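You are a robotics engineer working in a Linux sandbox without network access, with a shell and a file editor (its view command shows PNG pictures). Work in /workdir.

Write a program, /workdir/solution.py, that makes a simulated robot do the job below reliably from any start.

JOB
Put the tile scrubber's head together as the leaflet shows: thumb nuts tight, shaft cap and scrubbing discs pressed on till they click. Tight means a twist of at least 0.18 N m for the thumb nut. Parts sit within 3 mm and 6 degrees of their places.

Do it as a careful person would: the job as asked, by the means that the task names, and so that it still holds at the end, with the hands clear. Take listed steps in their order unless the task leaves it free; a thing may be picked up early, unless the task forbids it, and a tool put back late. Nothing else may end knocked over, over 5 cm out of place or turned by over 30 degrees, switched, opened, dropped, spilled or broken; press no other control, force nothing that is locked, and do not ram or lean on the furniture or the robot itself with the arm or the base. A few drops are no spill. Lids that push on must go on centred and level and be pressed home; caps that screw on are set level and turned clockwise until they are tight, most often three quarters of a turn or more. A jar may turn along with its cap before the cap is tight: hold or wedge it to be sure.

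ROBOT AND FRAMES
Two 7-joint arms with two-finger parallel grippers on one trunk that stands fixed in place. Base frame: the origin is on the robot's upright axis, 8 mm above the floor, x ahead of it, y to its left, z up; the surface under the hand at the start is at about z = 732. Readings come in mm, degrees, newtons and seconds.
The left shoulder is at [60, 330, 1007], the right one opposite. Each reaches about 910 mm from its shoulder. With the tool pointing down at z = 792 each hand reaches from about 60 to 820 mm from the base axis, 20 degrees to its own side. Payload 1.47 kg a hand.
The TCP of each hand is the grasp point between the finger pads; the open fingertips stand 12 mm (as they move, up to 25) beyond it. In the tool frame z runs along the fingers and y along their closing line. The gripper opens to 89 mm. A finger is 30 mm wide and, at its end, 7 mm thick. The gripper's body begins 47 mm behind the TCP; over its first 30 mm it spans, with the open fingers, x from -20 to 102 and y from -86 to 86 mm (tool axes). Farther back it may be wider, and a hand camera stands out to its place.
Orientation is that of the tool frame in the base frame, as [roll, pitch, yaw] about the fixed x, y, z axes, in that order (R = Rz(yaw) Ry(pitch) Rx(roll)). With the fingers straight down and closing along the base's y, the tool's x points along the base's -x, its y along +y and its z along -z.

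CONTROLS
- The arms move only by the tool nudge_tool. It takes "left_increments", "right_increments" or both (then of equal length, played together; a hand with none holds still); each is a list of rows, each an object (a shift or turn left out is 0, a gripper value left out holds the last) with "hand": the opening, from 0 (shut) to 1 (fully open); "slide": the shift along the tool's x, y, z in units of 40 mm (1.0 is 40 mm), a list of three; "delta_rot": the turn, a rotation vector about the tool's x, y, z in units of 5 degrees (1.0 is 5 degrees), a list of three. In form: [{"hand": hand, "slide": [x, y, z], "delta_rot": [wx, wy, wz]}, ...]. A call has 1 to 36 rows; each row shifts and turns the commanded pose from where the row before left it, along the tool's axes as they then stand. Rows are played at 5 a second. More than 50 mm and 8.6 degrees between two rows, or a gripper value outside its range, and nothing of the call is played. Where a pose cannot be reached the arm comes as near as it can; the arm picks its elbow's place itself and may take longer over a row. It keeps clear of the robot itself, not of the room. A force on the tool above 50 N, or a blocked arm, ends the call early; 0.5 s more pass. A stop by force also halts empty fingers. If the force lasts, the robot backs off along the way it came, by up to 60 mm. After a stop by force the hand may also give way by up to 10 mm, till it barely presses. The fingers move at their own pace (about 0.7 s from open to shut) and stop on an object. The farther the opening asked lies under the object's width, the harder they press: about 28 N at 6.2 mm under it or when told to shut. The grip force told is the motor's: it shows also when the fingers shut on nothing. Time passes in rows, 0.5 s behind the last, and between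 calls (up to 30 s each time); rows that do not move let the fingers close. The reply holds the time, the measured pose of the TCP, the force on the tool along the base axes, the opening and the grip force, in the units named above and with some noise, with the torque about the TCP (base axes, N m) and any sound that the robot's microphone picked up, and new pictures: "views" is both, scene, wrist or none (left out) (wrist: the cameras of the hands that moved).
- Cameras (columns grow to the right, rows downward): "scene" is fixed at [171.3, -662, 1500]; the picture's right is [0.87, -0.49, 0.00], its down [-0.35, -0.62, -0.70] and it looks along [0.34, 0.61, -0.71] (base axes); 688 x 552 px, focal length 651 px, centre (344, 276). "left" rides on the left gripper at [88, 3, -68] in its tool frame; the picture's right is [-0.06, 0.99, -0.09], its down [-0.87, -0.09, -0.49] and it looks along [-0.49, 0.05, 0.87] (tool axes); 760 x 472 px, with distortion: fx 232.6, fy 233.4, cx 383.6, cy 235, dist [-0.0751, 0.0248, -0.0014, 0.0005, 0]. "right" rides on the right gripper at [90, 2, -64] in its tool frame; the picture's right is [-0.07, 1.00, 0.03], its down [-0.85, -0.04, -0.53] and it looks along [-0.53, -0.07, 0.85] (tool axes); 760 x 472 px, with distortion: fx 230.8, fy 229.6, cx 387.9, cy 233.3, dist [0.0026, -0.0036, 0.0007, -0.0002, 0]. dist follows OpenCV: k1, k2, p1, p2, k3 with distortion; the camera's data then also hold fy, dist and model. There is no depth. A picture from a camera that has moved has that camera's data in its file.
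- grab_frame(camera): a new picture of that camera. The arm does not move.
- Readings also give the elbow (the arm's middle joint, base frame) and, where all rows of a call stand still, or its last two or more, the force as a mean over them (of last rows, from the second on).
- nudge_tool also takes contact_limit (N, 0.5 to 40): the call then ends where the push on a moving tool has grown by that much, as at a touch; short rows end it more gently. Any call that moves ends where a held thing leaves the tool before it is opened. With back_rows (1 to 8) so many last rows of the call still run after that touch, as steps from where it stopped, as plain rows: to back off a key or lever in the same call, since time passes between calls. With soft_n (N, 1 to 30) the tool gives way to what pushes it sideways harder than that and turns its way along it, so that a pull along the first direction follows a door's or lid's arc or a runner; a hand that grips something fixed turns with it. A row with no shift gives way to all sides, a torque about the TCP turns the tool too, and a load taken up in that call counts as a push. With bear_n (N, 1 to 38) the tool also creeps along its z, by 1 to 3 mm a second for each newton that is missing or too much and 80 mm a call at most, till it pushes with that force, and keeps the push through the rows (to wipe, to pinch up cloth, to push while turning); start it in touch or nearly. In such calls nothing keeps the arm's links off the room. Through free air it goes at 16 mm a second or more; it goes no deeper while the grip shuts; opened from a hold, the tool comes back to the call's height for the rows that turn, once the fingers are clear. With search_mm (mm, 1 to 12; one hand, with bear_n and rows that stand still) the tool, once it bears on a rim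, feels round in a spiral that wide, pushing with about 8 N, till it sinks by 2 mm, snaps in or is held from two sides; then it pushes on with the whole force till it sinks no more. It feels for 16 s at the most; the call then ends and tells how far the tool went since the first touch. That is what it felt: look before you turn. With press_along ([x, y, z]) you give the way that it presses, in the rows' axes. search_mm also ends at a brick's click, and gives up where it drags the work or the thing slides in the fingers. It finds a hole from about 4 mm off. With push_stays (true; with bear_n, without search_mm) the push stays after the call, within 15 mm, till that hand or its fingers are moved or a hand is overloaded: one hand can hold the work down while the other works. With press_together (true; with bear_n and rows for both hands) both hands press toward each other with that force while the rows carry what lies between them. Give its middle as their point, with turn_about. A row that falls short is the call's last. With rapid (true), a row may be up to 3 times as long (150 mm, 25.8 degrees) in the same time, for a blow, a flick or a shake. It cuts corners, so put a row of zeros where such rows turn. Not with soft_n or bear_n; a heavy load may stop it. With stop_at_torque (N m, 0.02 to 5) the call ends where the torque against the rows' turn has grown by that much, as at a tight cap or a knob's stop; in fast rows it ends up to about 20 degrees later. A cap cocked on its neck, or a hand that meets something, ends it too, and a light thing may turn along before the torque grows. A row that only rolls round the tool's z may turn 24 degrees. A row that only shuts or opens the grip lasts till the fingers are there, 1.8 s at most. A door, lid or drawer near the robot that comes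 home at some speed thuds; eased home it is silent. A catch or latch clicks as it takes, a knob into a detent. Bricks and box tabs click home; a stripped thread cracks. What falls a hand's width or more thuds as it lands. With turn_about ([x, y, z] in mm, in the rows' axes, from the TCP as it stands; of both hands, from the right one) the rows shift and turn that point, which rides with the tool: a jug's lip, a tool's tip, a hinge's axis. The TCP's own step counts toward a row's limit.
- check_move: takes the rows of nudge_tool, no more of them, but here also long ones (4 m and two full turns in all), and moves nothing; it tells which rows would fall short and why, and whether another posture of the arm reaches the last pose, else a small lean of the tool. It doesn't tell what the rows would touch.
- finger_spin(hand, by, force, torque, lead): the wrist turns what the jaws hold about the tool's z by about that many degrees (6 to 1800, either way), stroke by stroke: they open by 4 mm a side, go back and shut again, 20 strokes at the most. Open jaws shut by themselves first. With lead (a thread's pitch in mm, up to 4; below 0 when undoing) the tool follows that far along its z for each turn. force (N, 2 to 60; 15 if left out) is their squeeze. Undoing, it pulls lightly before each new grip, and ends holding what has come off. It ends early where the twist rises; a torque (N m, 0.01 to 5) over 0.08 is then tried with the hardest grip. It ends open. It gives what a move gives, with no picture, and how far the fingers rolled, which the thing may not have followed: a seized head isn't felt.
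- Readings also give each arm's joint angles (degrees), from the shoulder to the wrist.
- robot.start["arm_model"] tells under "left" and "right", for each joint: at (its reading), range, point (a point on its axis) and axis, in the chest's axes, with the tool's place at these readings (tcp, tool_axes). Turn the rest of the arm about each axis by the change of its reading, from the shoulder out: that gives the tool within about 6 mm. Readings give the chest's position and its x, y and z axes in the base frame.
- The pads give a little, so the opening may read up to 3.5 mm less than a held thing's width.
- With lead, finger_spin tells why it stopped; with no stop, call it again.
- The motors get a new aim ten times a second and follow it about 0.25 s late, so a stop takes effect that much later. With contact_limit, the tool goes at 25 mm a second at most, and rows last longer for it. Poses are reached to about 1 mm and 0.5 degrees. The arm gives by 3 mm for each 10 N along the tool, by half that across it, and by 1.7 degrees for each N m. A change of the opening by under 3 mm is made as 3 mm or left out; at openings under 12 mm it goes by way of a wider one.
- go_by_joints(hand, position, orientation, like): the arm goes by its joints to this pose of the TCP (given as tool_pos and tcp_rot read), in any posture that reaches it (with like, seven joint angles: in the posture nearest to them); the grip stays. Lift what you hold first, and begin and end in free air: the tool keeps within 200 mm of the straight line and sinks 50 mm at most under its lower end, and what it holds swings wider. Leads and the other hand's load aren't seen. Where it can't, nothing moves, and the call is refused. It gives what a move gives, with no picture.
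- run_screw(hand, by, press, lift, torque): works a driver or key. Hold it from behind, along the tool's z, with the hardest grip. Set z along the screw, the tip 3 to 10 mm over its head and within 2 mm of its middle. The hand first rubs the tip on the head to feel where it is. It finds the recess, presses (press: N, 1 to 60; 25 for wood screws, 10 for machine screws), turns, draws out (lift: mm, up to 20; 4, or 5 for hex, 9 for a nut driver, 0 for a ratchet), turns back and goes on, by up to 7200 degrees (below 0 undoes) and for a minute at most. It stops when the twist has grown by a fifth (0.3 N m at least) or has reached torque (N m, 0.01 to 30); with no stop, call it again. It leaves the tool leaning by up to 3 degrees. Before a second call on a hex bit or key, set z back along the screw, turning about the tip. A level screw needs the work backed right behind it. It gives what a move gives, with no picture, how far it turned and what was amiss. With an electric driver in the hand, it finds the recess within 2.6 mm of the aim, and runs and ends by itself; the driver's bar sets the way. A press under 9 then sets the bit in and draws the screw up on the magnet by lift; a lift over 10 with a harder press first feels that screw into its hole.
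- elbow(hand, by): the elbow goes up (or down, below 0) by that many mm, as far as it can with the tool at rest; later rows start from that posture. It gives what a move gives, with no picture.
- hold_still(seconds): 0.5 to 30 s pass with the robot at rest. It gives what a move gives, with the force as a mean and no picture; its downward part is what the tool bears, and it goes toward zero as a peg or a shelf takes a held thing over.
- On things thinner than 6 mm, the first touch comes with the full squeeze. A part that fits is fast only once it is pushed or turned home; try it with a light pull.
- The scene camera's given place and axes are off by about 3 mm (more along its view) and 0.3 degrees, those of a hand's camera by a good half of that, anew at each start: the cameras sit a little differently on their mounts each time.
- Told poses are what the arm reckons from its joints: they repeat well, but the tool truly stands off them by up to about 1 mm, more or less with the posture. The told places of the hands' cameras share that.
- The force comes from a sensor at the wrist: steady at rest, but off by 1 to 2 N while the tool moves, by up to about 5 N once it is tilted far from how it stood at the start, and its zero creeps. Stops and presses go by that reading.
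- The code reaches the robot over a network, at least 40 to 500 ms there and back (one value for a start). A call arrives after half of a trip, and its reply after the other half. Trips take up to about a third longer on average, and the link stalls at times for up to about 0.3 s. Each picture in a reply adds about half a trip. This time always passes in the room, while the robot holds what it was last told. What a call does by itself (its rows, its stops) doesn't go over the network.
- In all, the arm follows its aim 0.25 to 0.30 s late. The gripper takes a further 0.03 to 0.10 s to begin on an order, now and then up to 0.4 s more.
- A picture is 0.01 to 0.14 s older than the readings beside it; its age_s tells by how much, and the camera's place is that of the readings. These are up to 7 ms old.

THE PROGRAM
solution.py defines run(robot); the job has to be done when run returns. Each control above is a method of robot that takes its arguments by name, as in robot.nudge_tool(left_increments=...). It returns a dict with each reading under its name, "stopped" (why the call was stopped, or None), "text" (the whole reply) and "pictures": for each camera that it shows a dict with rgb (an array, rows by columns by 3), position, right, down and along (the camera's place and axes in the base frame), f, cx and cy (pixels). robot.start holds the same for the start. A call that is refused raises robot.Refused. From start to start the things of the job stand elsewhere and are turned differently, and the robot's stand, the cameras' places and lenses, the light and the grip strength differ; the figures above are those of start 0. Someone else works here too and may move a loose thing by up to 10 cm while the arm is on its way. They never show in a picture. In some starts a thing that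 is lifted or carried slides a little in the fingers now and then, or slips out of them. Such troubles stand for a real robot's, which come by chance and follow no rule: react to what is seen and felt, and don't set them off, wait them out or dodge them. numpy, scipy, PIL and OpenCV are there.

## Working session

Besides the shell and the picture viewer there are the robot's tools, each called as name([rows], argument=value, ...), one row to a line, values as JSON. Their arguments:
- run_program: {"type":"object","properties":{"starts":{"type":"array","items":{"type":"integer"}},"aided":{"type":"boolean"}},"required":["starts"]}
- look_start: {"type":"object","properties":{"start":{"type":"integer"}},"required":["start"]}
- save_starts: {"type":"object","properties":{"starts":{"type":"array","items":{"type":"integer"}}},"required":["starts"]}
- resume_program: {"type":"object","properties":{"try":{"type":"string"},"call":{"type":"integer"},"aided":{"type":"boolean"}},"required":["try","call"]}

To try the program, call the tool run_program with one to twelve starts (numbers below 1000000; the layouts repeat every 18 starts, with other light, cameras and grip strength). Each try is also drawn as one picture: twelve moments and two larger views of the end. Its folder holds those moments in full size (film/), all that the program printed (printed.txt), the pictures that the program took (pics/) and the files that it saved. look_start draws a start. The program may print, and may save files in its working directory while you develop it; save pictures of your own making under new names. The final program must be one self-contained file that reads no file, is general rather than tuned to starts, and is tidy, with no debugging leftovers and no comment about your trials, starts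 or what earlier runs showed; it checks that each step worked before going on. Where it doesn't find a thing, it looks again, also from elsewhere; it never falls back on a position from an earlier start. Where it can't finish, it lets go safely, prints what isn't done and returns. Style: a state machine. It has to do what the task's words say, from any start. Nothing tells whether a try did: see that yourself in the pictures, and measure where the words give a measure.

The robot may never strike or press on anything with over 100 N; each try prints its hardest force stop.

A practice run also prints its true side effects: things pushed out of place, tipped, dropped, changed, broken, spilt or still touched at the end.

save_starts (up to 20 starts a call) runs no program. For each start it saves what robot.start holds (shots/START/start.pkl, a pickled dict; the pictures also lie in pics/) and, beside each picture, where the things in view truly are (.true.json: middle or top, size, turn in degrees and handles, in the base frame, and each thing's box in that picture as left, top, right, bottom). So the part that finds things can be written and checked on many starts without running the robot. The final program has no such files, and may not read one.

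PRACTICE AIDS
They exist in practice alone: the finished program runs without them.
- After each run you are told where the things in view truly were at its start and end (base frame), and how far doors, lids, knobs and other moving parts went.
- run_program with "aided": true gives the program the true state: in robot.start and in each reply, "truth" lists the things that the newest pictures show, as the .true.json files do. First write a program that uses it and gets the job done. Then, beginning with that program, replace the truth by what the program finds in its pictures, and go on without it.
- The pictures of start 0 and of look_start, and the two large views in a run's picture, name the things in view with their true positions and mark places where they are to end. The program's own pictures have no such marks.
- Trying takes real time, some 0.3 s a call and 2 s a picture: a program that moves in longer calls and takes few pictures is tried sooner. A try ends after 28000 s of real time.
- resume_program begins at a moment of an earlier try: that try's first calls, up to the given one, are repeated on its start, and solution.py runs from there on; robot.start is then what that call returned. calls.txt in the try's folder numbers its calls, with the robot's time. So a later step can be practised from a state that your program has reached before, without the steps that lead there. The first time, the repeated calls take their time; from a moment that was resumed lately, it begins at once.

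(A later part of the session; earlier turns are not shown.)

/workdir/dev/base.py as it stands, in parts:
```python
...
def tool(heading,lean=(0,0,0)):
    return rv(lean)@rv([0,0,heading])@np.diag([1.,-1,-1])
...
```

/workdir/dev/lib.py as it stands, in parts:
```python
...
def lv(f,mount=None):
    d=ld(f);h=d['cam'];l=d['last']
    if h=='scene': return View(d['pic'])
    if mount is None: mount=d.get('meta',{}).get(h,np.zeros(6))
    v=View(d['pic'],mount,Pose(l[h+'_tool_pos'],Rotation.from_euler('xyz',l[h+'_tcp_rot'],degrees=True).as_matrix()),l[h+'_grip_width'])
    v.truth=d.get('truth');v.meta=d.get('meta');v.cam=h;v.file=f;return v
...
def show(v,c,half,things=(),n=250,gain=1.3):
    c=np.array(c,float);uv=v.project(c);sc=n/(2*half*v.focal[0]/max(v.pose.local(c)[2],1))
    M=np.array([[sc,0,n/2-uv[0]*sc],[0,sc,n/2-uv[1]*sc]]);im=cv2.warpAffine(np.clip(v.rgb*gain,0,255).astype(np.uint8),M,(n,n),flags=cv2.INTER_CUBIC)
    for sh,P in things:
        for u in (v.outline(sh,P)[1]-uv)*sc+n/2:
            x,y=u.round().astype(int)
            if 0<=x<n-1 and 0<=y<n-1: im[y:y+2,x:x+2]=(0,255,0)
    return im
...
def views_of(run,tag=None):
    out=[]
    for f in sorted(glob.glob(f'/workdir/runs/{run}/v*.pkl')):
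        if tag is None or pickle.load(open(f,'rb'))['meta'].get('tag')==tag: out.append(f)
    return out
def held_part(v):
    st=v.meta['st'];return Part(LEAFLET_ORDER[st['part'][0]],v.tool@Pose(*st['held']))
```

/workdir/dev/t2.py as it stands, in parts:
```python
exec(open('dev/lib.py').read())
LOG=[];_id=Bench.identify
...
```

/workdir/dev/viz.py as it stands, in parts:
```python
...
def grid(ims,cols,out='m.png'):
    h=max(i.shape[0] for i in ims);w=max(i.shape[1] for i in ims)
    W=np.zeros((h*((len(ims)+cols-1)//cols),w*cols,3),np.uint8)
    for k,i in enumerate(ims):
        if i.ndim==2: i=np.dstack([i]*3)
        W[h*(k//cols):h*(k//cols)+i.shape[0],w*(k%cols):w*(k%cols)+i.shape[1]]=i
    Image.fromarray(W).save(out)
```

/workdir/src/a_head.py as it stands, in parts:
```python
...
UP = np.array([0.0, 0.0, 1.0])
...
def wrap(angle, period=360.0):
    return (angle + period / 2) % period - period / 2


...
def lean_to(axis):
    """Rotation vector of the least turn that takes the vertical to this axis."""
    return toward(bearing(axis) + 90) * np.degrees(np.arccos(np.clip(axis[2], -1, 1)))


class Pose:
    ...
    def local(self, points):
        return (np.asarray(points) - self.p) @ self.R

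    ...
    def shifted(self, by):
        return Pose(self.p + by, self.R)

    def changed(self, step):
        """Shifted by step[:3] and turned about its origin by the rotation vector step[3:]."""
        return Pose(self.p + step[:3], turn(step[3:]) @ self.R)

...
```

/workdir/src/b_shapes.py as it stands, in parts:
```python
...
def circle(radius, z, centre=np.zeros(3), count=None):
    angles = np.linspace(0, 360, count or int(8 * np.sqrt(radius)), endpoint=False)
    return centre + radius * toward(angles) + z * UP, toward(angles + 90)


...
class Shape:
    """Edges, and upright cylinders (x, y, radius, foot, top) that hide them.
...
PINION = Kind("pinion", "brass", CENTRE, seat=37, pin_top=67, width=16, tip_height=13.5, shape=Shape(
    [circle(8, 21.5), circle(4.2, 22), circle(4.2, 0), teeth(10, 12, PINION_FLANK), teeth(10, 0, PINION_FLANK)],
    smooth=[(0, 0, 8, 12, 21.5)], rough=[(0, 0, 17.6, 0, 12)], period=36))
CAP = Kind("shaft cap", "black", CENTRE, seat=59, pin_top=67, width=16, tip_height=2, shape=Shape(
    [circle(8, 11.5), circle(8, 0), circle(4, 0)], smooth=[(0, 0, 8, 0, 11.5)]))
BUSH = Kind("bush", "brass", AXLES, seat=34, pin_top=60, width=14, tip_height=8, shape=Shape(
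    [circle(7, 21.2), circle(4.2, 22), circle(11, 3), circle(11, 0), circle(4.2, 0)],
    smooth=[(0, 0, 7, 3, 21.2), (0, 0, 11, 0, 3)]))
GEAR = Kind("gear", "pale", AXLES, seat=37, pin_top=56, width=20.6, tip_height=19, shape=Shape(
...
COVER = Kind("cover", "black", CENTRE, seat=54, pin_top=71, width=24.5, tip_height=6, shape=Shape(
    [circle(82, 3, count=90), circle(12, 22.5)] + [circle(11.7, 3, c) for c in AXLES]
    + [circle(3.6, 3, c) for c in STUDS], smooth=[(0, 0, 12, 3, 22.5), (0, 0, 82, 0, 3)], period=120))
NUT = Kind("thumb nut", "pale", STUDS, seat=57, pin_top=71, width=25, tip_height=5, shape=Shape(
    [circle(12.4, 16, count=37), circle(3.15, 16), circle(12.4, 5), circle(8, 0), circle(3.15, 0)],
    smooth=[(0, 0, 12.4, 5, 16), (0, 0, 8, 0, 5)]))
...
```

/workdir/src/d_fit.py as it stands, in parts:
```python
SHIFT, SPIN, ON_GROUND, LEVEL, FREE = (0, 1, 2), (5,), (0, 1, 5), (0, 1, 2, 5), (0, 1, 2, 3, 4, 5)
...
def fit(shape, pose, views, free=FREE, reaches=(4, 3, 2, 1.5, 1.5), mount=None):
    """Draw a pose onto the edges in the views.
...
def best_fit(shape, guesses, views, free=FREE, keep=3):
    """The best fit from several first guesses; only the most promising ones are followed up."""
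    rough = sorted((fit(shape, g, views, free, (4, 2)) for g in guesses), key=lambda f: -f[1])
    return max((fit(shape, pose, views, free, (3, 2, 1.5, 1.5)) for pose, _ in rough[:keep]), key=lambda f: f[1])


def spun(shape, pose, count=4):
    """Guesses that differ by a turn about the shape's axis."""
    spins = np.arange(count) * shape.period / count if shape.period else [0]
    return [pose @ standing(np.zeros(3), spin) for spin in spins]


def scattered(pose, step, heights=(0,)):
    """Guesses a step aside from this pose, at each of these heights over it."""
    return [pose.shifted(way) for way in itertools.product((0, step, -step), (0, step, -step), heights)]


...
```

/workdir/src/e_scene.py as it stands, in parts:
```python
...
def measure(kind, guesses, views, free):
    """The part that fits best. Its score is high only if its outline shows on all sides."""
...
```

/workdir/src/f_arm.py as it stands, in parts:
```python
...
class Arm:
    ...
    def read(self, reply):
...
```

```bash
cd /workdir && cat > dev/t3.py <<'E'
exec(open('dev/lib.py').read())
ims=[]
for run in ('011_start4','011_start0'):
    seen_k={}
    for f in views_of(run,'align'):
        v=lv(f);p=held_part(v);k=p.kind
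        seen_k[k.name]=seen_k.get(k.name,0)+1
        y=v.tool.R[:,1]
        g=[q for t in (0,-6,6,12,-12) for dx in (0,-1.5,1.5) for q in spun(k.shape,p.pose.changed(np.r_[dx*v.tool.R[:,0],t*y]),1 if k is COVER else 3)]
        s=measure(k,g,[v],(0,1,3,4,5))
        print(run[-1],f[-8:-4],v.cam[0],k.name[-6:],round(s.score,2),(v.tool.local(s.pose.p)-v.tool.local(p.pose.p))[:2],(lean_to(s.pose.axis)@v.tool.R)[:2], 'heldx',round(v.tool.local(p.pose.p)[0],1))
        if seen_k[k.name]<=2 and k in (PINION,CAP,BUSH,NUT): ims.append(show(v,s.middle,24,[(k.shape,s.pose)],n=300,gain=1.6))
viz.grid(ims[:15],5)
E
python3 dev/t3.py
```

```text
4 0052 l pinion 0.36 [ 1.16 -0.5 ] [0.87 4.33] heldx -0.6
4 0078 l ft cap 0.69 [0.73 0.45] [-0.89  7.25] heldx 0.8
4 0105 l bush 0.48 [ 0.86 -1.14] [ 1.08 -0.49] heldx 0.0
4 0131 l bush 0.09 [-0.06 -0.21] [0.82 0.49] heldx -0.7
4 0163 l bush 0.29 [0.3  0.14] [-0.26 -0.26] heldx -0.2
4 0195 l bush 0.32 [-0.04 -0.06] [-0.81 -0.38] heldx -0.9
4 0227 l bush 0.33 [-0.58  0.04] [0.2  0.06] heldx 0.6
4 0259 l bush 0.12 [-0.33 -0.23] [-0.2  -0.97] heldx -0.6
4 0291 l bush 0.21 [ 0.02 -0.2 ] [ 0.44 -0.06] heldx 0.1
4 0323 l bush 0.08 [-0.38 -0.25] [0.95 1.25] heldx 1.2
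4 0355 l bush 0.15 [ 0.02 -0.21] [-0.42  0.11] heldx 0.0
4 0387 l bush 0.33 [ 0.54 -1.25] [ 1.15 -0.56] heldx -0.6
4 0419 l bush 0.27 [ 0.05 -0.38] [ 0.64 -0.37] heldx 0.6
4 0451 l bush 0.19 [0.74 0.25] [ 0.16 -0.54] heldx 0.4
4 0483 l bush 0.29 [ 0.26 -0.41] [ 0.04 -0.55] heldx 0.3
4 0513 l bush 0.19 [-0.24 -0.07] [0.41 0.02] heldx -0.0
4 0543 l bush 0.51 [-0.12 -0.62] [ 1.74 -0.86] heldx -0.6
4 0563 l bush 0.26 [-0.08 -0.31] [ 0.28 -0.06] heldx 0.2
4 0593 l bush 0.29 [-0.4   0.24] [-0.46 -0.34] heldx 0.4
4 0623 l bush 0.22 [ 0.29 -0.42] [ 0.65 -0.09] heldx -0.5
4 0653 l bush 0.32 [-0.21 -0.36] [ 0.51 -0.01] heldx 0.2
4 0683 l bush 0.3 [-0.02 -0.19] [-0.25  0.3 ] heldx -0.2
4 0713 l bush 0.26 [-0.29 -0.03] [ 0.17 -0.71] heldx 0.6
4 0743 l bush 0.37 [-0.16 -0.55] [1.14 0.1 ] heldx 0.3
4 0773 l bush 0.35 [-0.75 -0.28] [0.79 0.07] heldx -0.1
4 0799 r gear 0.57 [-0.22  0.02] [ 0.2  -0.67] heldx -0.2
4 0820 l gear 0.57 [-0.44 -0.19] [-0.17 -0.64] heldx 0.1
4 0844 l gear 0.58 [-0.5  -0.01] [-0.11 -0.81] heldx 0.6
4 0865 r cover 0.64 [-0.37  0.28] [ 0.14 -0.29] heldx 0.3
4 0891 l mb nut 0.51 [0.55 0.02] [-0.25  2.12] heldx 0.2
4 0940 l mb nut 0.59 [ 0.21 -0.06] [0.69 2.24] heldx -0.6
4 0983 l mb nut 0.51 [-0.45 -0.03] [0.3  1.78] heldx 0.4
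4 1111 r mb nut 0.64 [ 0.48 -0.25] [-0.68  3.22] heldx 0.1
0 0061 l pinion 0.19 [-0.01 -0.19] [0.49 1.39] heldx -0.0
0 0093 l pinion 0.68 [0.71 0.06] [0.04 2.29] heldx 0.1
0 0117 r ft cap 0.35 [0.53 1.12] [-4.07  5.92] heldx 0.8
0 0138 l bush 0.51 [0.03 0.08] [ 0.01 -0.08] heldx 0.1
0 0161 l bush 0.45 [-0.38 -1.08] [ 2.5  -1.23] heldx -0.3
0 0253 l bush 0.45 [-0.01  0.09] [-0.79  0.13] heldx 0.4
0 0276 r gear 0.5 [ 0.09 -0.42] [1.09 0.09] heldx 0.1
0 0312 l gear 0.51 [-0.16 -0.04] [ 0.07 -0.7 ] heldx -0.6
0 0356 r gear 0.38 [0.38 1.83] [-3.58  3.52] heldx 0.9
0 0388 r gear 0.35 [-0.93  0.06] [-0.03 -0.79] heldx 0.3
0 0420 r gear 0.47 [0.09 0.09] [ 0.61 -0.31] heldx 0.2
0 0442 r cover 0.62 [0.32 0.08] [-0.    0.08] heldx -0.0
0 0468 l mb nut 0.59 [ 0.19 -0.14] [0.53 1.21] heldx -0.1
0 0507 l mb nut 0.69 [-0.82  0.23] [-0.69  1.28] heldx -0.1
0 0556 l mb nut 0.58 [ 1.36 -0.26] [0.06 1.91] heldx 0.3
0 0617 l mb nut 0.46 [ 3.78 -0.1 ] [-1.74  2.08] heldx 0.2
0 0647 l mb nut 0.48 [ 0.99 -0.03] [-1.2  0.5] heldx -0.5
0 0699 l mb nut 0.52 [ 0.61 -0.17] [-0.47  1.53] heldx -0.6
0 0747 l mb nut 0.57 [ 0.84 -0.43] [-0.05  1.81] heldx -0.6
```

View /workdir/m.png

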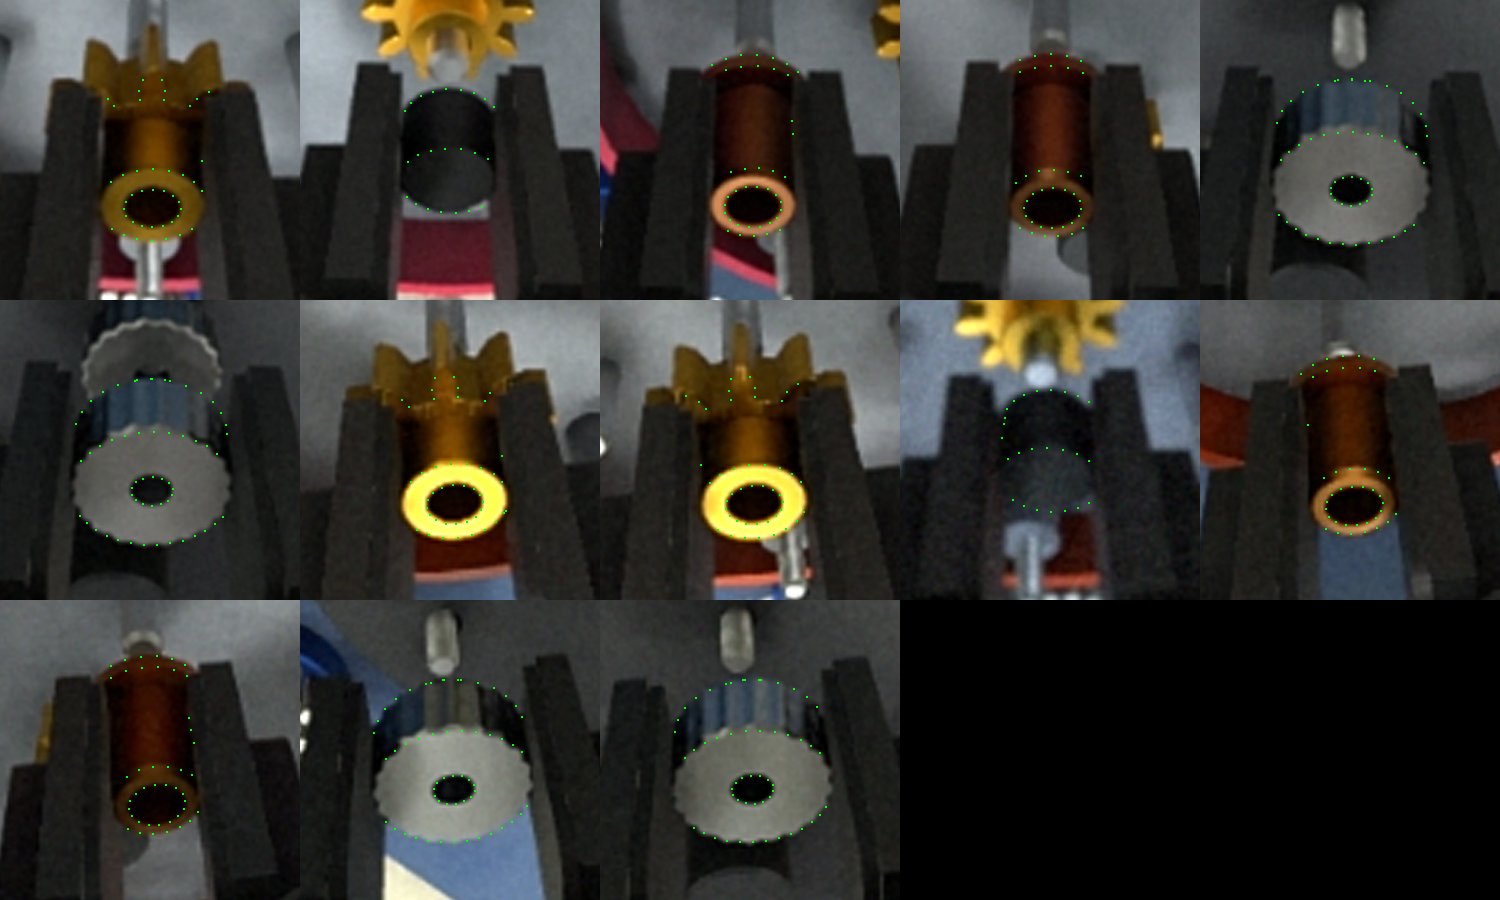

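```bash
cd /workdir && cat > dev/t3.py <<'E'
exec(open('dev/lib.py').read())
# edge-strength maps over (r,z) for held parts, near side and far side
import collections
V=collections.defaultdict(list)
for run in ('011_start4','011_start0'):
    for f in views_of(run,'align'):
        v=lv(f);p=held_part(v)
        V[p.kind.name].append((v,p))
ims=[]
for name in ('pinion','shaft cap','bush','gear','thumb nut'):
    for v,p in V[name][:1]+V[name][-1:]:
        ims.append(show(v,p.middle,17 if name!='gear' else 36,[],n=300,gain=2.2 if name=='shaft cap' else 1.4))
viz.grid(ims,5)
def ring(r,z): return Shape([circle(r,z,count=40)])
for name,tests in (('pinion',[(7.5,22),(4.2,22)]),('shaft cap',[(7.5,12)]),('bush',[(6.2,22),(4.2,22)]),('gear',[(10,33)]),('thumb nut',[(12.4,16),(3.15,16)])):
    for r0,z in tests:
        out=[]
        for v,p in V[name][:8]+V[name][-4:]:
            best=max(((*fit(ring(r,z),p.pose,[v],(0,1),(2,1.5,1.5)),r) for r in np.arange(r0-.8,r0+.81,.1)),key=lambda t:t[1])
            out.append([best[2],best[1],*((best[0].p-p.pose.p)@v.tool.R)[:2]])
        out=np.array(out);print(name,r0,z,np.median(out,0),out.std(0))
E
python3 dev/t3.py
```

```text
pinion 7.5 22 [7.7  0.97 0.13 0.05] [0.12 0.07 0.16 0.14]
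pinion 4.2 22 [ 4.1   0.98 -0.07  0.07] [0.05 0.   0.16 0.13]
shaft cap 7.5 12 [ 6.95  0.67  0.37 -0.14] [0.05 0.14 0.25 0.01]
bush 6.2 22 [ 6.1   0.77  0.06 -0.09] [0.12 0.09 0.51 0.27]
bush 4.2 22 [ 4.1   0.97 -0.01 -0.03] [0.08 0.01 0.53 0.24]
gear 10 33 [10.1   0.46  0.44 -0.02] [0.16 0.05 0.86 0.2 ]
thumb nut 12.4 16 [12.15  0.66  0.31 -0.16] [0.26 0.18 0.83 0.3 ]
thumb nut 3.15 16 [3.05 0.99 0.17 0.01] [0.23 0.3  0.86 0.22]
```

View /workdir/m.png

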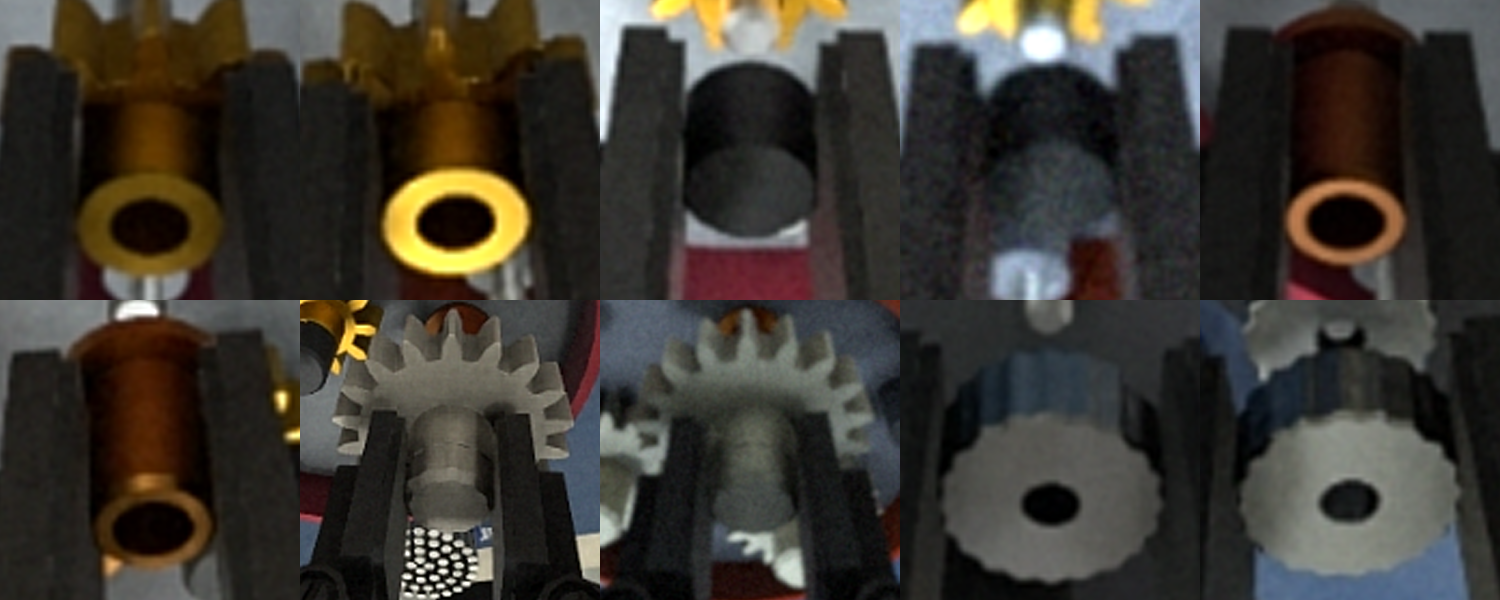

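```bash
cd /workdir && python3 - <<'E'
s=open('src/b_shapes.py').read()
s=s.replace("[circle(8, 21.5), circle(4.2, 22), circle(4.2, 0), teeth","[circle(7.7, 22), circle(4.1, 22), circle(4.2, 0), teeth")
s=s.replace("[circle(8, 11.5), circle(8, 0), circle(4, 0)], smooth=[(0, 0, 8, 0, 11.5)]","[circle(7.1, 12), circle(8, 0), circle(4, 0)], smooth=[(0, 0, 8, 0, 11)]")
s=s.replace("[circle(7, 21.2), circle(4.2, 22), circle(11, 3)","[circle(6.2, 22), circle(4.1, 22), circle(11, 3)")
s=s.replace("smooth=[(0, 0, 7, 3, 21.2), (0, 0, 11, 0, 3)]","smooth=[(0, 0, 7, 3, 21), (0, 0, 11, 0, 3)]")
s=s.replace("[circle(12.4, 16, count=37), circle(3.15, 16),","[circle(12.3, 16, count=37), circle(3.1, 16),")
open('src/b_shapes.py','w').write(s)
E
cat > dev/t4.py <<'E'
exec(open('dev/lib.py').read())
import collections
R=collections.defaultdict(list)
for run in sys.argv[1:]:
    for f in views_of(run,'align'):
        v=lv(f);p=held_part(v);k=p.kind
        g=[q for pose in scattered(p.pose,1.5) for q in spun(k.shape,pose,1 if k is COVER else 3)]
        s=measure(k,g,[v],ON_GROUND);sh=fit(k.shape,s.pose,[v],ON_GROUND,(1.5,))[1]
        d=(v.tool.local(s.pose.p)-v.tool.local(p.pose.p))
        R[k.name].append(f"{run[9:]}{v.cam[0]}:{s.score:.2f}/{sh:.2f}({d[0]:.1f},{d[1]:.1f})")
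for k in R: print(k,' '.join(R[k]))
E
python3 dev/t4.py 011_start4 011_start0; cat dev/t2.py; time python3 dev/t2.py 1 5 6 8 9 12 13 14 15 16 17 26
```

```text
pinion 4l:0.51/0.75(-0.1,-0.2) 0l:0.16/0.83(-0.2,0.1) 0l:0.71/0.85(0.2,0.1)
shaft cap 4l:0.75/0.83(-0.0,-0.0) 0r:0.32/0.54(0.0,-0.3)
bush 4l:0.81/0.87(1.1,-0.7) 4l:0.79/0.78(-0.2,0.1) 4l:0.86/0.85(0.4,0.0) 4l:0.76/0.77(0.0,-0.4) 4l:0.86/0.86(-0.6,0.1) 4l:0.85/0.86(0.0,-0.3) 4l:0.88/0.89(0.0,0.0) 4l:0.83/0.85(-0.8,0.2) 4l:0.88/0.88(-0.0,-0.4) 4l:0.68/0.80(0.7,-0.8) 4l:0.88/0.88(0.1,-0.2) 4l:0.87/0.87(0.9,0.3) 4l:0.68/0.76(0.4,-0.4) 4l:0.60/0.83(-0.3,0.1) 4l:0.59/0.80(0.1,-0.1) 4l:0.73/0.80(-0.1,-0.2) 4l:0.78/0.81(-0.3,0.1) 4l:0.88/0.88(0.3,-0.2) 4l:0.83/0.88(-0.2,-0.1) 4l:0.89/0.90(-0.1,-0.3) 4l:0.82/0.82(-0.1,0.1) 4l:0.83/0.85(-0.2,-0.1) 4l:0.89/0.90(-0.8,0.0) 0l:0.78/0.85(0.0,-0.1) 0l:0.66/0.72(-0.0,-0.2) 0l:0.76/0.79(-0.0,-0.2)
gear 4r:0.56/0.74(0.0,-0.0) 4l:0.50/0.72(-0.1,-0.3) 4l:0.54/0.70(-0.1,-0.2) 0r:0.47/0.69(0.1,0.1) 0l:0.50/0.75(0.1,0.0) 0r:0.32/0.44(-1.1,-0.0) 0r:0.31/0.64(-0.5,0.2) 0r:0.48/0.65(0.2,0.4)
cover 4r:0.64/0.66(-0.3,0.3) 0r:0.61/0.62(0.3,0.0)
thumb nut 4l:0.57/0.67(0.1,0.0) 4l:0.60/0.72(-0.2,0.1) 4l:0.54/0.63(-0.9,0.1) 4r:0.64/0.69(-0.1,-0.4) 0l:0.59/0.70(-0.1,0.0) 0l:0.65/0.78(-1.1,0.1) 0l:0.56/0.70(0.8,-0.2) 0l:0.43/0.57(3.1,-0.7) 0l:0.49/0.66(0.8,-0.3) 0l:0.52/0.69(0.3,-0.3) 0l:0.54/0.68(0.5,-0.4)
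exec(open('dev/lib.py').read())
LOG=[];_id=Bench.identify
def idf(*a):
    p=_id(*a);LOG.append(p);return p
Bench.identify=idf
for s in [int(a) for a in sys.argv[1:]]:
    A,H=data010(s);V=[v for v in A if v.meta['tag']=='survey']
    B=Bench(H);B.board,q=fit(MAT,H,V,(0,1,5));T=[t for t in truth(s) if t['kind'] in SHAPES];LOG.clear()
    t0=time.time();B.search(V);tt=round(time.time()-t0)
    def judge(f):
        t=min(T,key=lambda t:level_distance(t['centre'],f.middle));d=norm(t['centre']-f.middle)
        return d<5 and KINDS[t['kind']] is f.kind and abs(t['tilt']-f.pose.tilt)<12,t,d
    def txt(f): ok,t,d=judge(f);return f"{f.kind.name.split()[-1]}{f.pose.tilt:.0f}:{f.score:.2f}"+(f"@{t['tilt']},d{d:.1f}" if d<15 else '')
    good=[f for f in B.loose if judge(f)[0]]
    print(s,tt,len(good),'minup',txt(min([f for f in good if f.pose.tilt<5],key=lambda f:f.score)),'odd',*[txt(f) for f in good if f.pose.tilt>5],'WRONG',*[txt(f) for f in B.loose if f not in good],'REJ',*[txt(f) for f in LOG if f.score>.28 and B.vacant(f.middle,5) and B.supports(f) and colour_matches(f,best_views(V,f.middle))])
    o=[]
    for tg in sorted(set(v.meta['tag'] for v in A if isinstance(v.meta['tag'],tuple))):
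        W=[v for v in A if v.meta['tag']==tg]
        if len(W)==4: o.append(txt(B.identify(KINDS[tg[0]],np.array(tg[1])+[3,3,0],W,LEANING if tg[0] in('gear','disc') else TIPPED)))
    print('    close',*o)
1 12 15 minup nut0:0.50@0,d0.4 odd gear20:0.67@21,d1.2 bush7:0.41@0,d1.3 WRONG REJ
    close gear21:0.62@21,d0.6
5 10 15 minup bush0:0.53@0,d1.6 odd bush37:0.56@35,d0.8 nut66:0.44@66,d1.2 WRONG REJ nut37:0.34
    close bush36:0.60@35,d0.5 nut68:0.46@66,d0.8
6 7 15 minup nut0:0.61@0,d1.0 odd disc20:0.80@20,d0.6 WRONG REJ
    close disc19:0.66@20,d0.5
8 6 15 minup nut0:0.52@0,d0.6 odd nut67:0.47@62,d1.5 cap91:0.62@90,d1.0 WRONG REJ
    close cap92:0.60@90,d1.0 nut62:0.48@62,d1.6
9 14 15 minup cap2:0.41@0,d1.5 odd disc20:0.73@20,d1.7 gear23:0.65@24,d1.5 WRONG REJ
    close cap4:0.62@0,d1.3 disc20:0.69@20,d0.4 gear24:0.64@24,d0.6
12 7 14 minup cap0:0.62@0,d0.6 odd WRONG nut62:0.49@57,d6.1 REJ
    close nut60:0.58@57,d1.0
13 10 15 minup bush0:0.50@0,d2.5 odd disc20:0.72@20,d1.4 nut18:0.44@23,d3.0 WRONG REJ
    close disc20:0.70@20,d0.7 nut22:0.52@23,d1.8
14 11 15 minup disc0:0.52@0,d1.5 odd gear18:0.57@18,d2.0 bush103:0.45@104,d1.4 WRONG REJ
    close bush104:0.44@104,d1.0 gear18:0.50@18,d1.0
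15 7 15 minup cover0:0.56@0,d1.1 odd nut56:0.57@56,d0.1 WRONG REJ
    close nut59:0.65@56,d1.1
16 9 15 minup nut0:0.62@0,d1.0 odd disc19:0.77@19,d1.5 bush40:0.56@39,d1.6 WRONG REJ
    close bush40:0.63@39,d0.6 cap3:0.54@0,d1.1 disc19:0.63@19,d0.6
17 7 15 minup cap0:0.53@0,d1.1 odd nut68:0.58@66,d2.9 nut89:0.49@90,d1.5 WRONG REJ
    close nut66:0.57@66,d2.0 nut88:0.42@90,d0.9
26 7 15 minup nut0:0.51@0,d0.3 odd nut59:0.48@62,d1.5 cap93:0.62@90,d1.3 WRONG REJ
    close cap91:0.54@90,d1.4 nut64:0.51@62,d1.9
real	2m17.794s
user	2m17.733s
sys	0m0.812s
```

```bash
cd /workdir && cat > dev/t3.py <<'E'
exec(open('dev/lib.py').read())
ims=[]
for n in (356,388,617,507,556):
    v=lv(f'runs/011_start0/v{n:04d}.pkl');p=held_part(v);k=p.kind
    g=[q for dz in (0,-3,-6) for dx in (0,-3,3) for q in spun(k.shape,p.pose.shifted(dx*v.tool.R[:,0]+dz*UP),3)]
    for fr in (ON_GROUND,(2,5),LEVEL,FREE):
        P,sh=best_fit(k.shape,g if fr in (LEVEL,FREE) else spun(k.shape,p.pose,4),[v],fr)
        print(n,k.name,fr,round(sh,2),v.tool.local(P.p)-v.tool.local(p.pose.p),(lean_to(P.axis)@v.tool.R)[:2],round(wrap(P.spin-p.pose.spin,k.shape.period or 1),1))
    ims.append(show(v,p.middle,k.shape.radius*1.4,[(k.shape,P)],n=300))
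viz.grid(ims,5)
E
python3 dev/t3.py; grep -n -i "left the tool" runs/011_start0/log.txt | cut -c1-420; grep -c . runs/011_start0/log.txt; dev/lg 011_start0 474 500 210
```

```text
356 gear (0, 1, 5) 0.44 [-1.13 -0.02  0.  ] [-0.2 -0.1] 1.2
356 gear (2, 5) 0.45 [-0.   -0.   -0.98] [-0.2 -0.1] 0.9
356 gear (0, 1, 2, 5) 0.45 [ 0.08 -0.32 -1.08] [-0.2 -0.1] 0.6
356 gear (0, 1, 2, 3, 4, 5) 0.64 [ 3.02  0.97 -2.19] [-2.52  4.81] 2.6
388 gear (0, 1, 5) 0.64 [-0.53  0.22  0.  ] [-0.3  0.2] -4.9
388 gear (2, 5) 0.64 [ 0.    0.   -0.56] [-0.3  0.2] -5.3
388 gear (0, 1, 2, 5) 0.65 [-0.31  0.22 -0.24] [-0.3  0.2] -4.8
388 gear (0, 1, 2, 3, 4, 5) 0.65 [-0.66  0.18 -0.24] [-0.2  -0.67] -4.9
617 thumb nut (0, 1, 5) 0.56 [ 3.16 -0.65  0.  ] [ 0.3 -0. ] 0.0
617 thumb nut (2, 5) 0.52 [0.   0.01 3.07] [ 0.3 -0. ] 0.0
617 thumb nut (0, 1, 2, 5) 0.71 [-0.68 -0.55  3.57] [ 0.3 -0. ] 0.0
617 thumb nut (0, 1, 2, 3, 4, 5) 0.7 [-1.26 -0.23  3.97] [-1.26 -0.99] 0.0
507 thumb nut (0, 1, 5) 0.78 [-1.11  0.07  0.  ] [-0.1  0.1] 0.0
507 thumb nut (2, 5) 0.73 [ 0.    0.   -0.99] [-0.1  0.1] 0.0
507 thumb nut (0, 1, 2, 5) 0.79 [-1.52  0.05  0.38] [-0.1  0.1] 0.0
507 thumb nut (0, 1, 2, 3, 4, 5) 0.8 [-0.87  0.25 -0.06] [-0.78  0.78] 0.0
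556 thumb nut (0, 1, 5) 0.7 [ 0.85 -0.17 -0.  ] [-0.3 -0.2] 0.0
556 thumb nut (2, 5) 0.72 [ 0.   -0.    0.87] [-0.3 -0.2] 0.0
556 thumb nut (0, 1, 2, 5) 0.75 [-0.82 -0.16  1.63] [-0.3 -0.2] 0.0
556 thumb nut (0, 1, 2, 3, 4, 5) 0.75 [-0.86 -0.08  1.67] [-0.63 -0.23] 0.0
306:180 t248.1 nudge_ l n=3 P[639.2,297.2,883.9] R[-179.9,-0.1,-60.2] F[0.1,0.7,-0.1] Tz0.0 w0.0 {'stopped': 'stopped in row 3 (left hand): the held thing left the tool; the commanded pose is now the measured one','heard': 'thud','stops so far': '1,the hardest at 50 N'} |J[-15,27,22,96,-11,58,-49] T[-0.11,0.02,0.0] g20.8 rt285
307:# TROUBLE the left arm was stopped: stopped in row 3 (left hand): the held thing left the tool; the commanded pose is now the measured one
494:297 t419.5 nudge_ r n=6 P[542.9,-68.9,883.7] R[179.9,0.0,33.0] F[0.0,0.5,0.4] Tz0.0 w0.0 {'stopped': 'stopped in row 5 (right hand): the held thing left the tool; the commanded pose is now the measured one','stops so far': '1,the hardest at 50 N'} |J[0,23,32,105,-14,56,5] T[-0.1,0.0,0.0] g21.5 rt552
495:# TROUBLE the right arm was stopped: stopped in row 5 (right hand): the held thing left the tool; the commanded pose is now the measured one
1495
474 t639.8 l n=13 stop_at_torque=0.1 bear_n=3 P[472.2,-9.3,834.3] R[149.3] F[-3.7,2.1,3.7] Tz0.03 w24.8 {'stops so far': '1,the hardest at 50 N'}
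# stroke 0 62.4 61.4 [-0.08  0.03  0.03] [-3.7  2.1  3.7]
475 t643.8 l n=14 P[473.0,-8.2,834.0] R[88.5] F[-0.5,0.6,-0.3] Tz-0.01 w32.9 {'stops so far': '1,the hardest at 50 N'}
476 t644.6 l n=1 P[474.8,-8.5,834.2] R[88.5] F[0.2,0.9,-0.4] Tz-0.01 w32.9 {'stops so far': '1,the hardest at 50 N'}
477 t650.5 l n=14 stop_at_torque=0.1 bear_n=3 P[471.4,-8.5,833.0] R[153.8] F[-4.2,-0.5,0.6] Tz0.01 w24.8 {'stops so far': '1,the hardest at 50 N'}
# stroke 1 61.65 60.1 [0.03 0.13 0.01] [-4.2 -0.5  0.6]
478 t655.1 l n=14 P[474.1,-8.3,832.3] R[91.8] F[-0.1,0.3,0.0] Tz-0.01 w32.9 {'stops so far': '1,the hardest at 50 N'}
479 t655.9 l n=1 P[476.6,-8.0,833.0] R[91.5] F[-1.6,0.0,0.9] Tz0.01 w32.9 {'stops so far': '1,the hardest at 50 N'}
480 t659.7 l n=14 stop_at_torque=0.1 P[472.4,-8.7,831.2] R[156.4] F[-7.0,0.6,-0.3] Tz0.02 w24.8 {'stops so far': '1,the hardest at 50 N'}
# stroke 2 60.83 58.3 [0.02 0.06 0.02] [-7.   0.6 -0.3]
481 t663.7 l n=14 P[476.4,-8.1,833.3] R[92.0] F[-0.8,0.8,-0.2] Tz-0.02 w32.9 {'stops so far': '1,the hardest at 50 N'}
482 t664.5 l n=1 P[476.4,-8.5,832.8] R[91.8] F[-0.7,0.2,0.3] Tz0.0 w32.9 {'stops so far': '1,the hardest at 50 N'}
483 t668.7 l n=14 stop_at_torque=0.1 P[472.8,-8.7,831.1] R[157.3] F[-4.9,-0.5,0.2] Tz0.03 w25.5 {'stops so far': '1,the hardest at 50 N'}
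# stroke 3 60.01 58.2 [0.06 0.09 0.03] [-4.9 -0.5  0.2]
484 t672.8 l n=14 P[476.0,-8.0,832.2] R[92.2] F[0.2,0.4,0.0] Tz0.0 w33.2 {'stops so far': '1,the hardest at 50 N'}
485 t673.5 l n=1 P[476.0,-7.8,831.7] R[92.3] F[-0.3,0.3,-0.3] Tz0.0 w33.2 {'stops so far': '1,the hardest at 50 N'}
486 t677.9 l n=14 stop_at_torque=0.1 P[472.7,-8.2,830.1] R[156.6] F[-3.9,-0.8,-0.1] Tz0.02 w24.8 {'stops so far': '1,the hardest at 50 N'}
# stroke 4 59.19 57.2 [0.05 0.08 0.02] [-3.9 -0.8 -0.1]
487 t681.6 l n=14 P[475.6,-8.2,831.9] R[92.3] F[-0.2,-0.1,0.4] Tz-0.01 w32.9 {'stops so far': '1,the hardest at 50 N'}
488 t682.4 l n=1 P[475.6,-8.1,831.9] R[92.4] F[0.0,0.4,0.3] Tz-0.01 w32.9 {'stops so far': '1,the hardest at 50 N'}
REFUSED nudge_tool the rows must be a list of 1 to 36 entries
# TROUBLE the rows must be a list of 1 to 36 entries
# STATE recover
489 t683.5 l n=2 P[474.1,-8.0,883.2] R[92.4] F[0.0,0.4,-0.7] Tz0.0 w32.9 {'stops so far': '1,the hardest at 50 N'}
# STATE set_down
# set down costs [4.64 4.64 4.64]
490 check 'every row is in reach'
# check {'stopped': None, 'every row is in reach': '', 'pictures': {}}
491 t687.0 l n=12 P[399.6,99.8,883.9] R[0.0] F[0.2,0.3,0.0] Tz0.0 w32.9 {'stops so far': '1,the hardest at 50 N'}
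492 t688.1 l n=3 P[400.3,99.6,793.1] R[0.1] F[0.3,0.3,0.1] Tz-0.01 w32.9 {'stops so far': '1,the hardest at 50 N'}
493 t691.1 l n=12 cl=2.5 P[400.0,99.6,770.3] R[0.1] F[0.1,0.1,-0.1] Tz-0.01 w32.9 {'stops so far': '1,the hardest at 50 N'}
# TROUBLE the thumb nut is not in the grip as it should be
# STATE recover
494 t692.1 l n=1 P[400.0,99.6,770.2] R[0.1] F[0.1,0.5,0.0] Tz0.0 w44.8 {'stops so far': '1,the hardest at 50 N'}
495 t693.6 l n=4 P[400.0,99.0,884.0] R[0.1] F[0.5,0.1,0.0] Tz-0.01 w44.8 {'stops so far': '1,the hardest at 50 N'}
# STATE choose
# PART thumb nut [-116.31  213.58    8.07] 0.0 to [32.   55.43  0.  ]
# STATE approach
# grasp costs [1.29 1.29 1.29]
496 check 'every row is in reach'
# check {'stopped': None, 'every row is in reach': '', 'pictures': {}}
# grasp left (np.float64(0.0), array([0., 0., 0.])) 0.0 25 41 [ 0.   0.  21.7]
497 t695.7 l n=3 P[407.3,200.1,883.5] R[0.1] F[0.3,0.4,-0.2] Tz-0.01 w40.9 {'stops so far': '1,the hardest at 50 N'}
# STATE pick
499 t697.2 l n=4 P[407.0,200.4,791.9] R[0.1] F[0.3,0.2,0.0] Tz0.0 w40.9 {'stops so far': '1,the hardest at 50 N'}
# close 0.66 [-0.24  0.01  0.  ]
# two views [0.12 0.1  0.  ] free [-0.28  0.09 -0.55]
```

```bash
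cd /workdir && cat > dev/lg <<'E'
#!/bin/bash
# lg run from to [width]
awk -v a=$2 -v b=$3 '{ if ($1+0>0) n=$1+0; if (n>=a && n<=b && $2!="pic" && $2!="check") print }' /workdir/runs/$1/log.txt | sed -e 's/ |J.*//' -e 's/nudge_ //' -e "s/,\?'stops so far': '[^']*'//" -e 's/{}//' -e 's/the force on the tool changed by as much[^}]*}/touch}/' -e "s/{'stopped': .stopped in/{/" -e 's/ (\(left\|right\) hand)//' -e 's/contact_limit/cl/' -e 's/R\[-\?1[78][09]\.[0-9],-\?0\.[0-9],/R[/' | cut -c1-${4:-260}
E
dev/lg 011_start0 172 256 170 | grep '^#' | grep -v -e "grasp costs" -e "two views"; echo; dev/lg 011_start0 290 358 170 | grep -e '^#' -e '^29' | grep -v -e "grasp costs" -e "two views"
```

```text
# STATE pick
# close 0.75 [-0.61  0.2   0.  ]
# held [-0.06 -0.02 32.1 ]
# TROUBLE the left arm was stopped: stopped in row 3: the held thing left the tool; the commanded pose is now the measured one
# STATE recover
# STATE choose
# STATE survey
# FOUND 11 + 4 missing [] odd [('bush', 102, 0.66)]
# STATE choose
# PART bush [190.55 350.67  -3.29] 102.34 to [42.  0.  0.]
# STATE inspect
# inspected [189.67 348.49  -3.32] 100.93 0.56
# STATE approach
# grasp left (np.float64(-147.83048814682377), array([ 5.82, -9.25, -0.  ])) 90 14.0 26.0 [-11.5   0.   23.2]
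# STATE pick
# close 0.65 [0.06 0.32 0.  ]
# held [-23.16   0.01  22.9 ]
# STATE set_down
# set down costs [5.15 5.16 5.16]
# STATE choose
# PART bush [-131.83  307.51   10.6 ] 0.0 to [42. -0.  0.]
# STATE approach
# grasp left (np.float64(0.0), array([0., 0., 0.])) 0.0 14 30 [ 0.   0.  22.1]
# STATE pick
# close 0.78 [-0.72  0.16  0.  ]
# held [ 0.38  0.04 32.4 ]
# STATE align
# inhand bush 0.49 [-0.01 -0.18  0.  ] 0.0 free 0.47 [-0.15  0.05  0.24] [-0.74  0.49 -0.  ]
# housing 0.68 [ 0.02 -0.01  0.  ] -0.15 free [ 0.16 -0.02  0.43]
# miss [-0.21  0.09 -0.2   0.02  0.1   0.  ]
# STATE insert

# STATE pick
291 t412.8 r n=3 P[456.2,-239.6,808.5] R[6.9] F[-0.1,0.5,0.2] Tz0.01 w36.0 
# close 0.68 [-0.07  0.12  0.  ]
293 t414.6 r n=5 cl=5 P[457.9,-239.5,787.2] R[7.0] F[-0.2,0.3,0.4] Tz0.0 w36.0 
294 t415.8 r n=1 P[457.4,-240.5,787.4] R[6.9] F[-0.3,0.3,0.1] Tz0.0 w20.6 
# held [-0.24 -0.09 43.62]
295 t416.7 r n=2 P[457.3,-239.8,807.3] R[6.9] F[-0.4,0.2,-0.3] Tz0.0 w20.6 
296 t418.1 r n=3 P[457.1,-240.2,883.9] R[7.0] F[-0.1,0.3,-0.1] Tz-0.01 w20.6 
# STATE align
297 t419.5 r n=6 P[542.9,-68.9,883.7] R[33.0] F[0.0,0.5,0.4] Tz0.0 w0.0 { row 5: the held thing left the tool; the commanded pose is now the measured one'}
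# TROUBLE the right arm was stopped: stopped in row 5: the held thing left the tool; the commanded pose is now the measured one
# STATE recover
298 t420.5 r n=1 P[542.8,-68.9,883.6] R[33.0] F[-0.3,0.3,0.1] Tz0.01 w11.9 
# STATE choose
# PART gear [107.43 210.89  16.5 ] 0.0 to [-21.    36.37   0.  ]
# STATE approach
299 t422.5 go_by_ r  P[349.7,-430.3,1009.9] R[-90.1] F[-0.2,0.6,-0.4] Tz0.0 w11.9 
# grasp left (np.float64(52.44043264471311), array([0., 0., 0.])) 0.0 20.6 36.6 [ 0.   0.  27.2]
# STATE pick
# close 0.68 [-0.35 -0.26  0.  ]
# held [-0.56  0.   44.  ]
# STATE align
# inhand gear 0.5 [0.07 0.01 0.  ] -0.16 free 0.53 [-0.25 -0.    0.09] [ 0.01 -0.73  0.  ]
# housing 0.67 [-0.5   0.01  0.  ] 0.33 free [-0.03  0.1   0.41]
# pinion spin -9.8
# miss [-0.91  0.2   0.1  -0.4   0.21 -0.34]
# STATE insert
# height 36.9 [-0.51  0.6 ]
# STATE verify
# SEATED gear 0.62 -0.61 -9.6
# STATE choose
# STATE survey
# FOUND 8 + 7 missing [] odd []
# STATE choose
# PART gear [ -45.02 -139.39   18.8 ] 5.36 to [42.  0.  0.]
# STATE approach
# grasp right (np.float64(-4.603657780371446), array([0., 0., 0.])) 0.0 20.6 36.6 [ 0.   0.  27.2]
# STATE pick
# close 0.43 [-3.84  1.95  0.  ]
# held [ 0.93  0.09 44.02]
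# STATE align
# inhand gear 0.32 [-1.13 -0.02  0.  ] 1.25 free 0.36 [ 2.95  0.94 -2.14] [-2.49  4.78  0.  ]
# STATE set_down
# set down costs [6.1 6.1 6.1]
```

```bash
cd /workdir && grep -h "finger" runs/009_start*/log.txt | sed -e 's/ |J.*//' | cut -c1-520 | head -12
```

```text
277 t452.2 finger l by=720 lead=1.0 torque=0.25 P[589.9,41.1,843.1] R[179.7,-0.4,-90.2] F[-0.3,-0.1,0.2] Tz0.0 w37.6 {'fingers rolled': 720.0,'strokes': 5}
right_finger_force: 0.0
fingers rolled: 720.0
279 t502.5 finger l by=720 lead=1.0 torque=0.25 P[590.0,40.4,842.3] R[179.5,-1.0,-90.3] F[0.0,-0.1,0.1] Tz-0.01 w37.6 {'fingers rolled': 720.0,'strokes': 6}
right_finger_force: 0.0
fingers rolled: 720.0
281 t554.8 finger l by=720 lead=1.0 torque=0.25 P[589.8,40.5,841.0] R[179.3,-0.8,-90.5] F[0.1,-0.4,0.0] Tz-0.01 w37.6 {'fingers rolled': 720.0,'strokes': 6}
right_finger_force: 0.0
fingers rolled: 720.0
283 t605.4 finger l by=720 lead=1.0 torque=0.25 P[589.8,41.4,839.9] R[178.7,-0.9,-91.4] F[-0.2,-0.3,0.4] Tz-0.01 w37.6 {'fingers rolled': 720.0,'strokes': 6}
right_finger_force: 0.1
fingers rolled: 720.0
```

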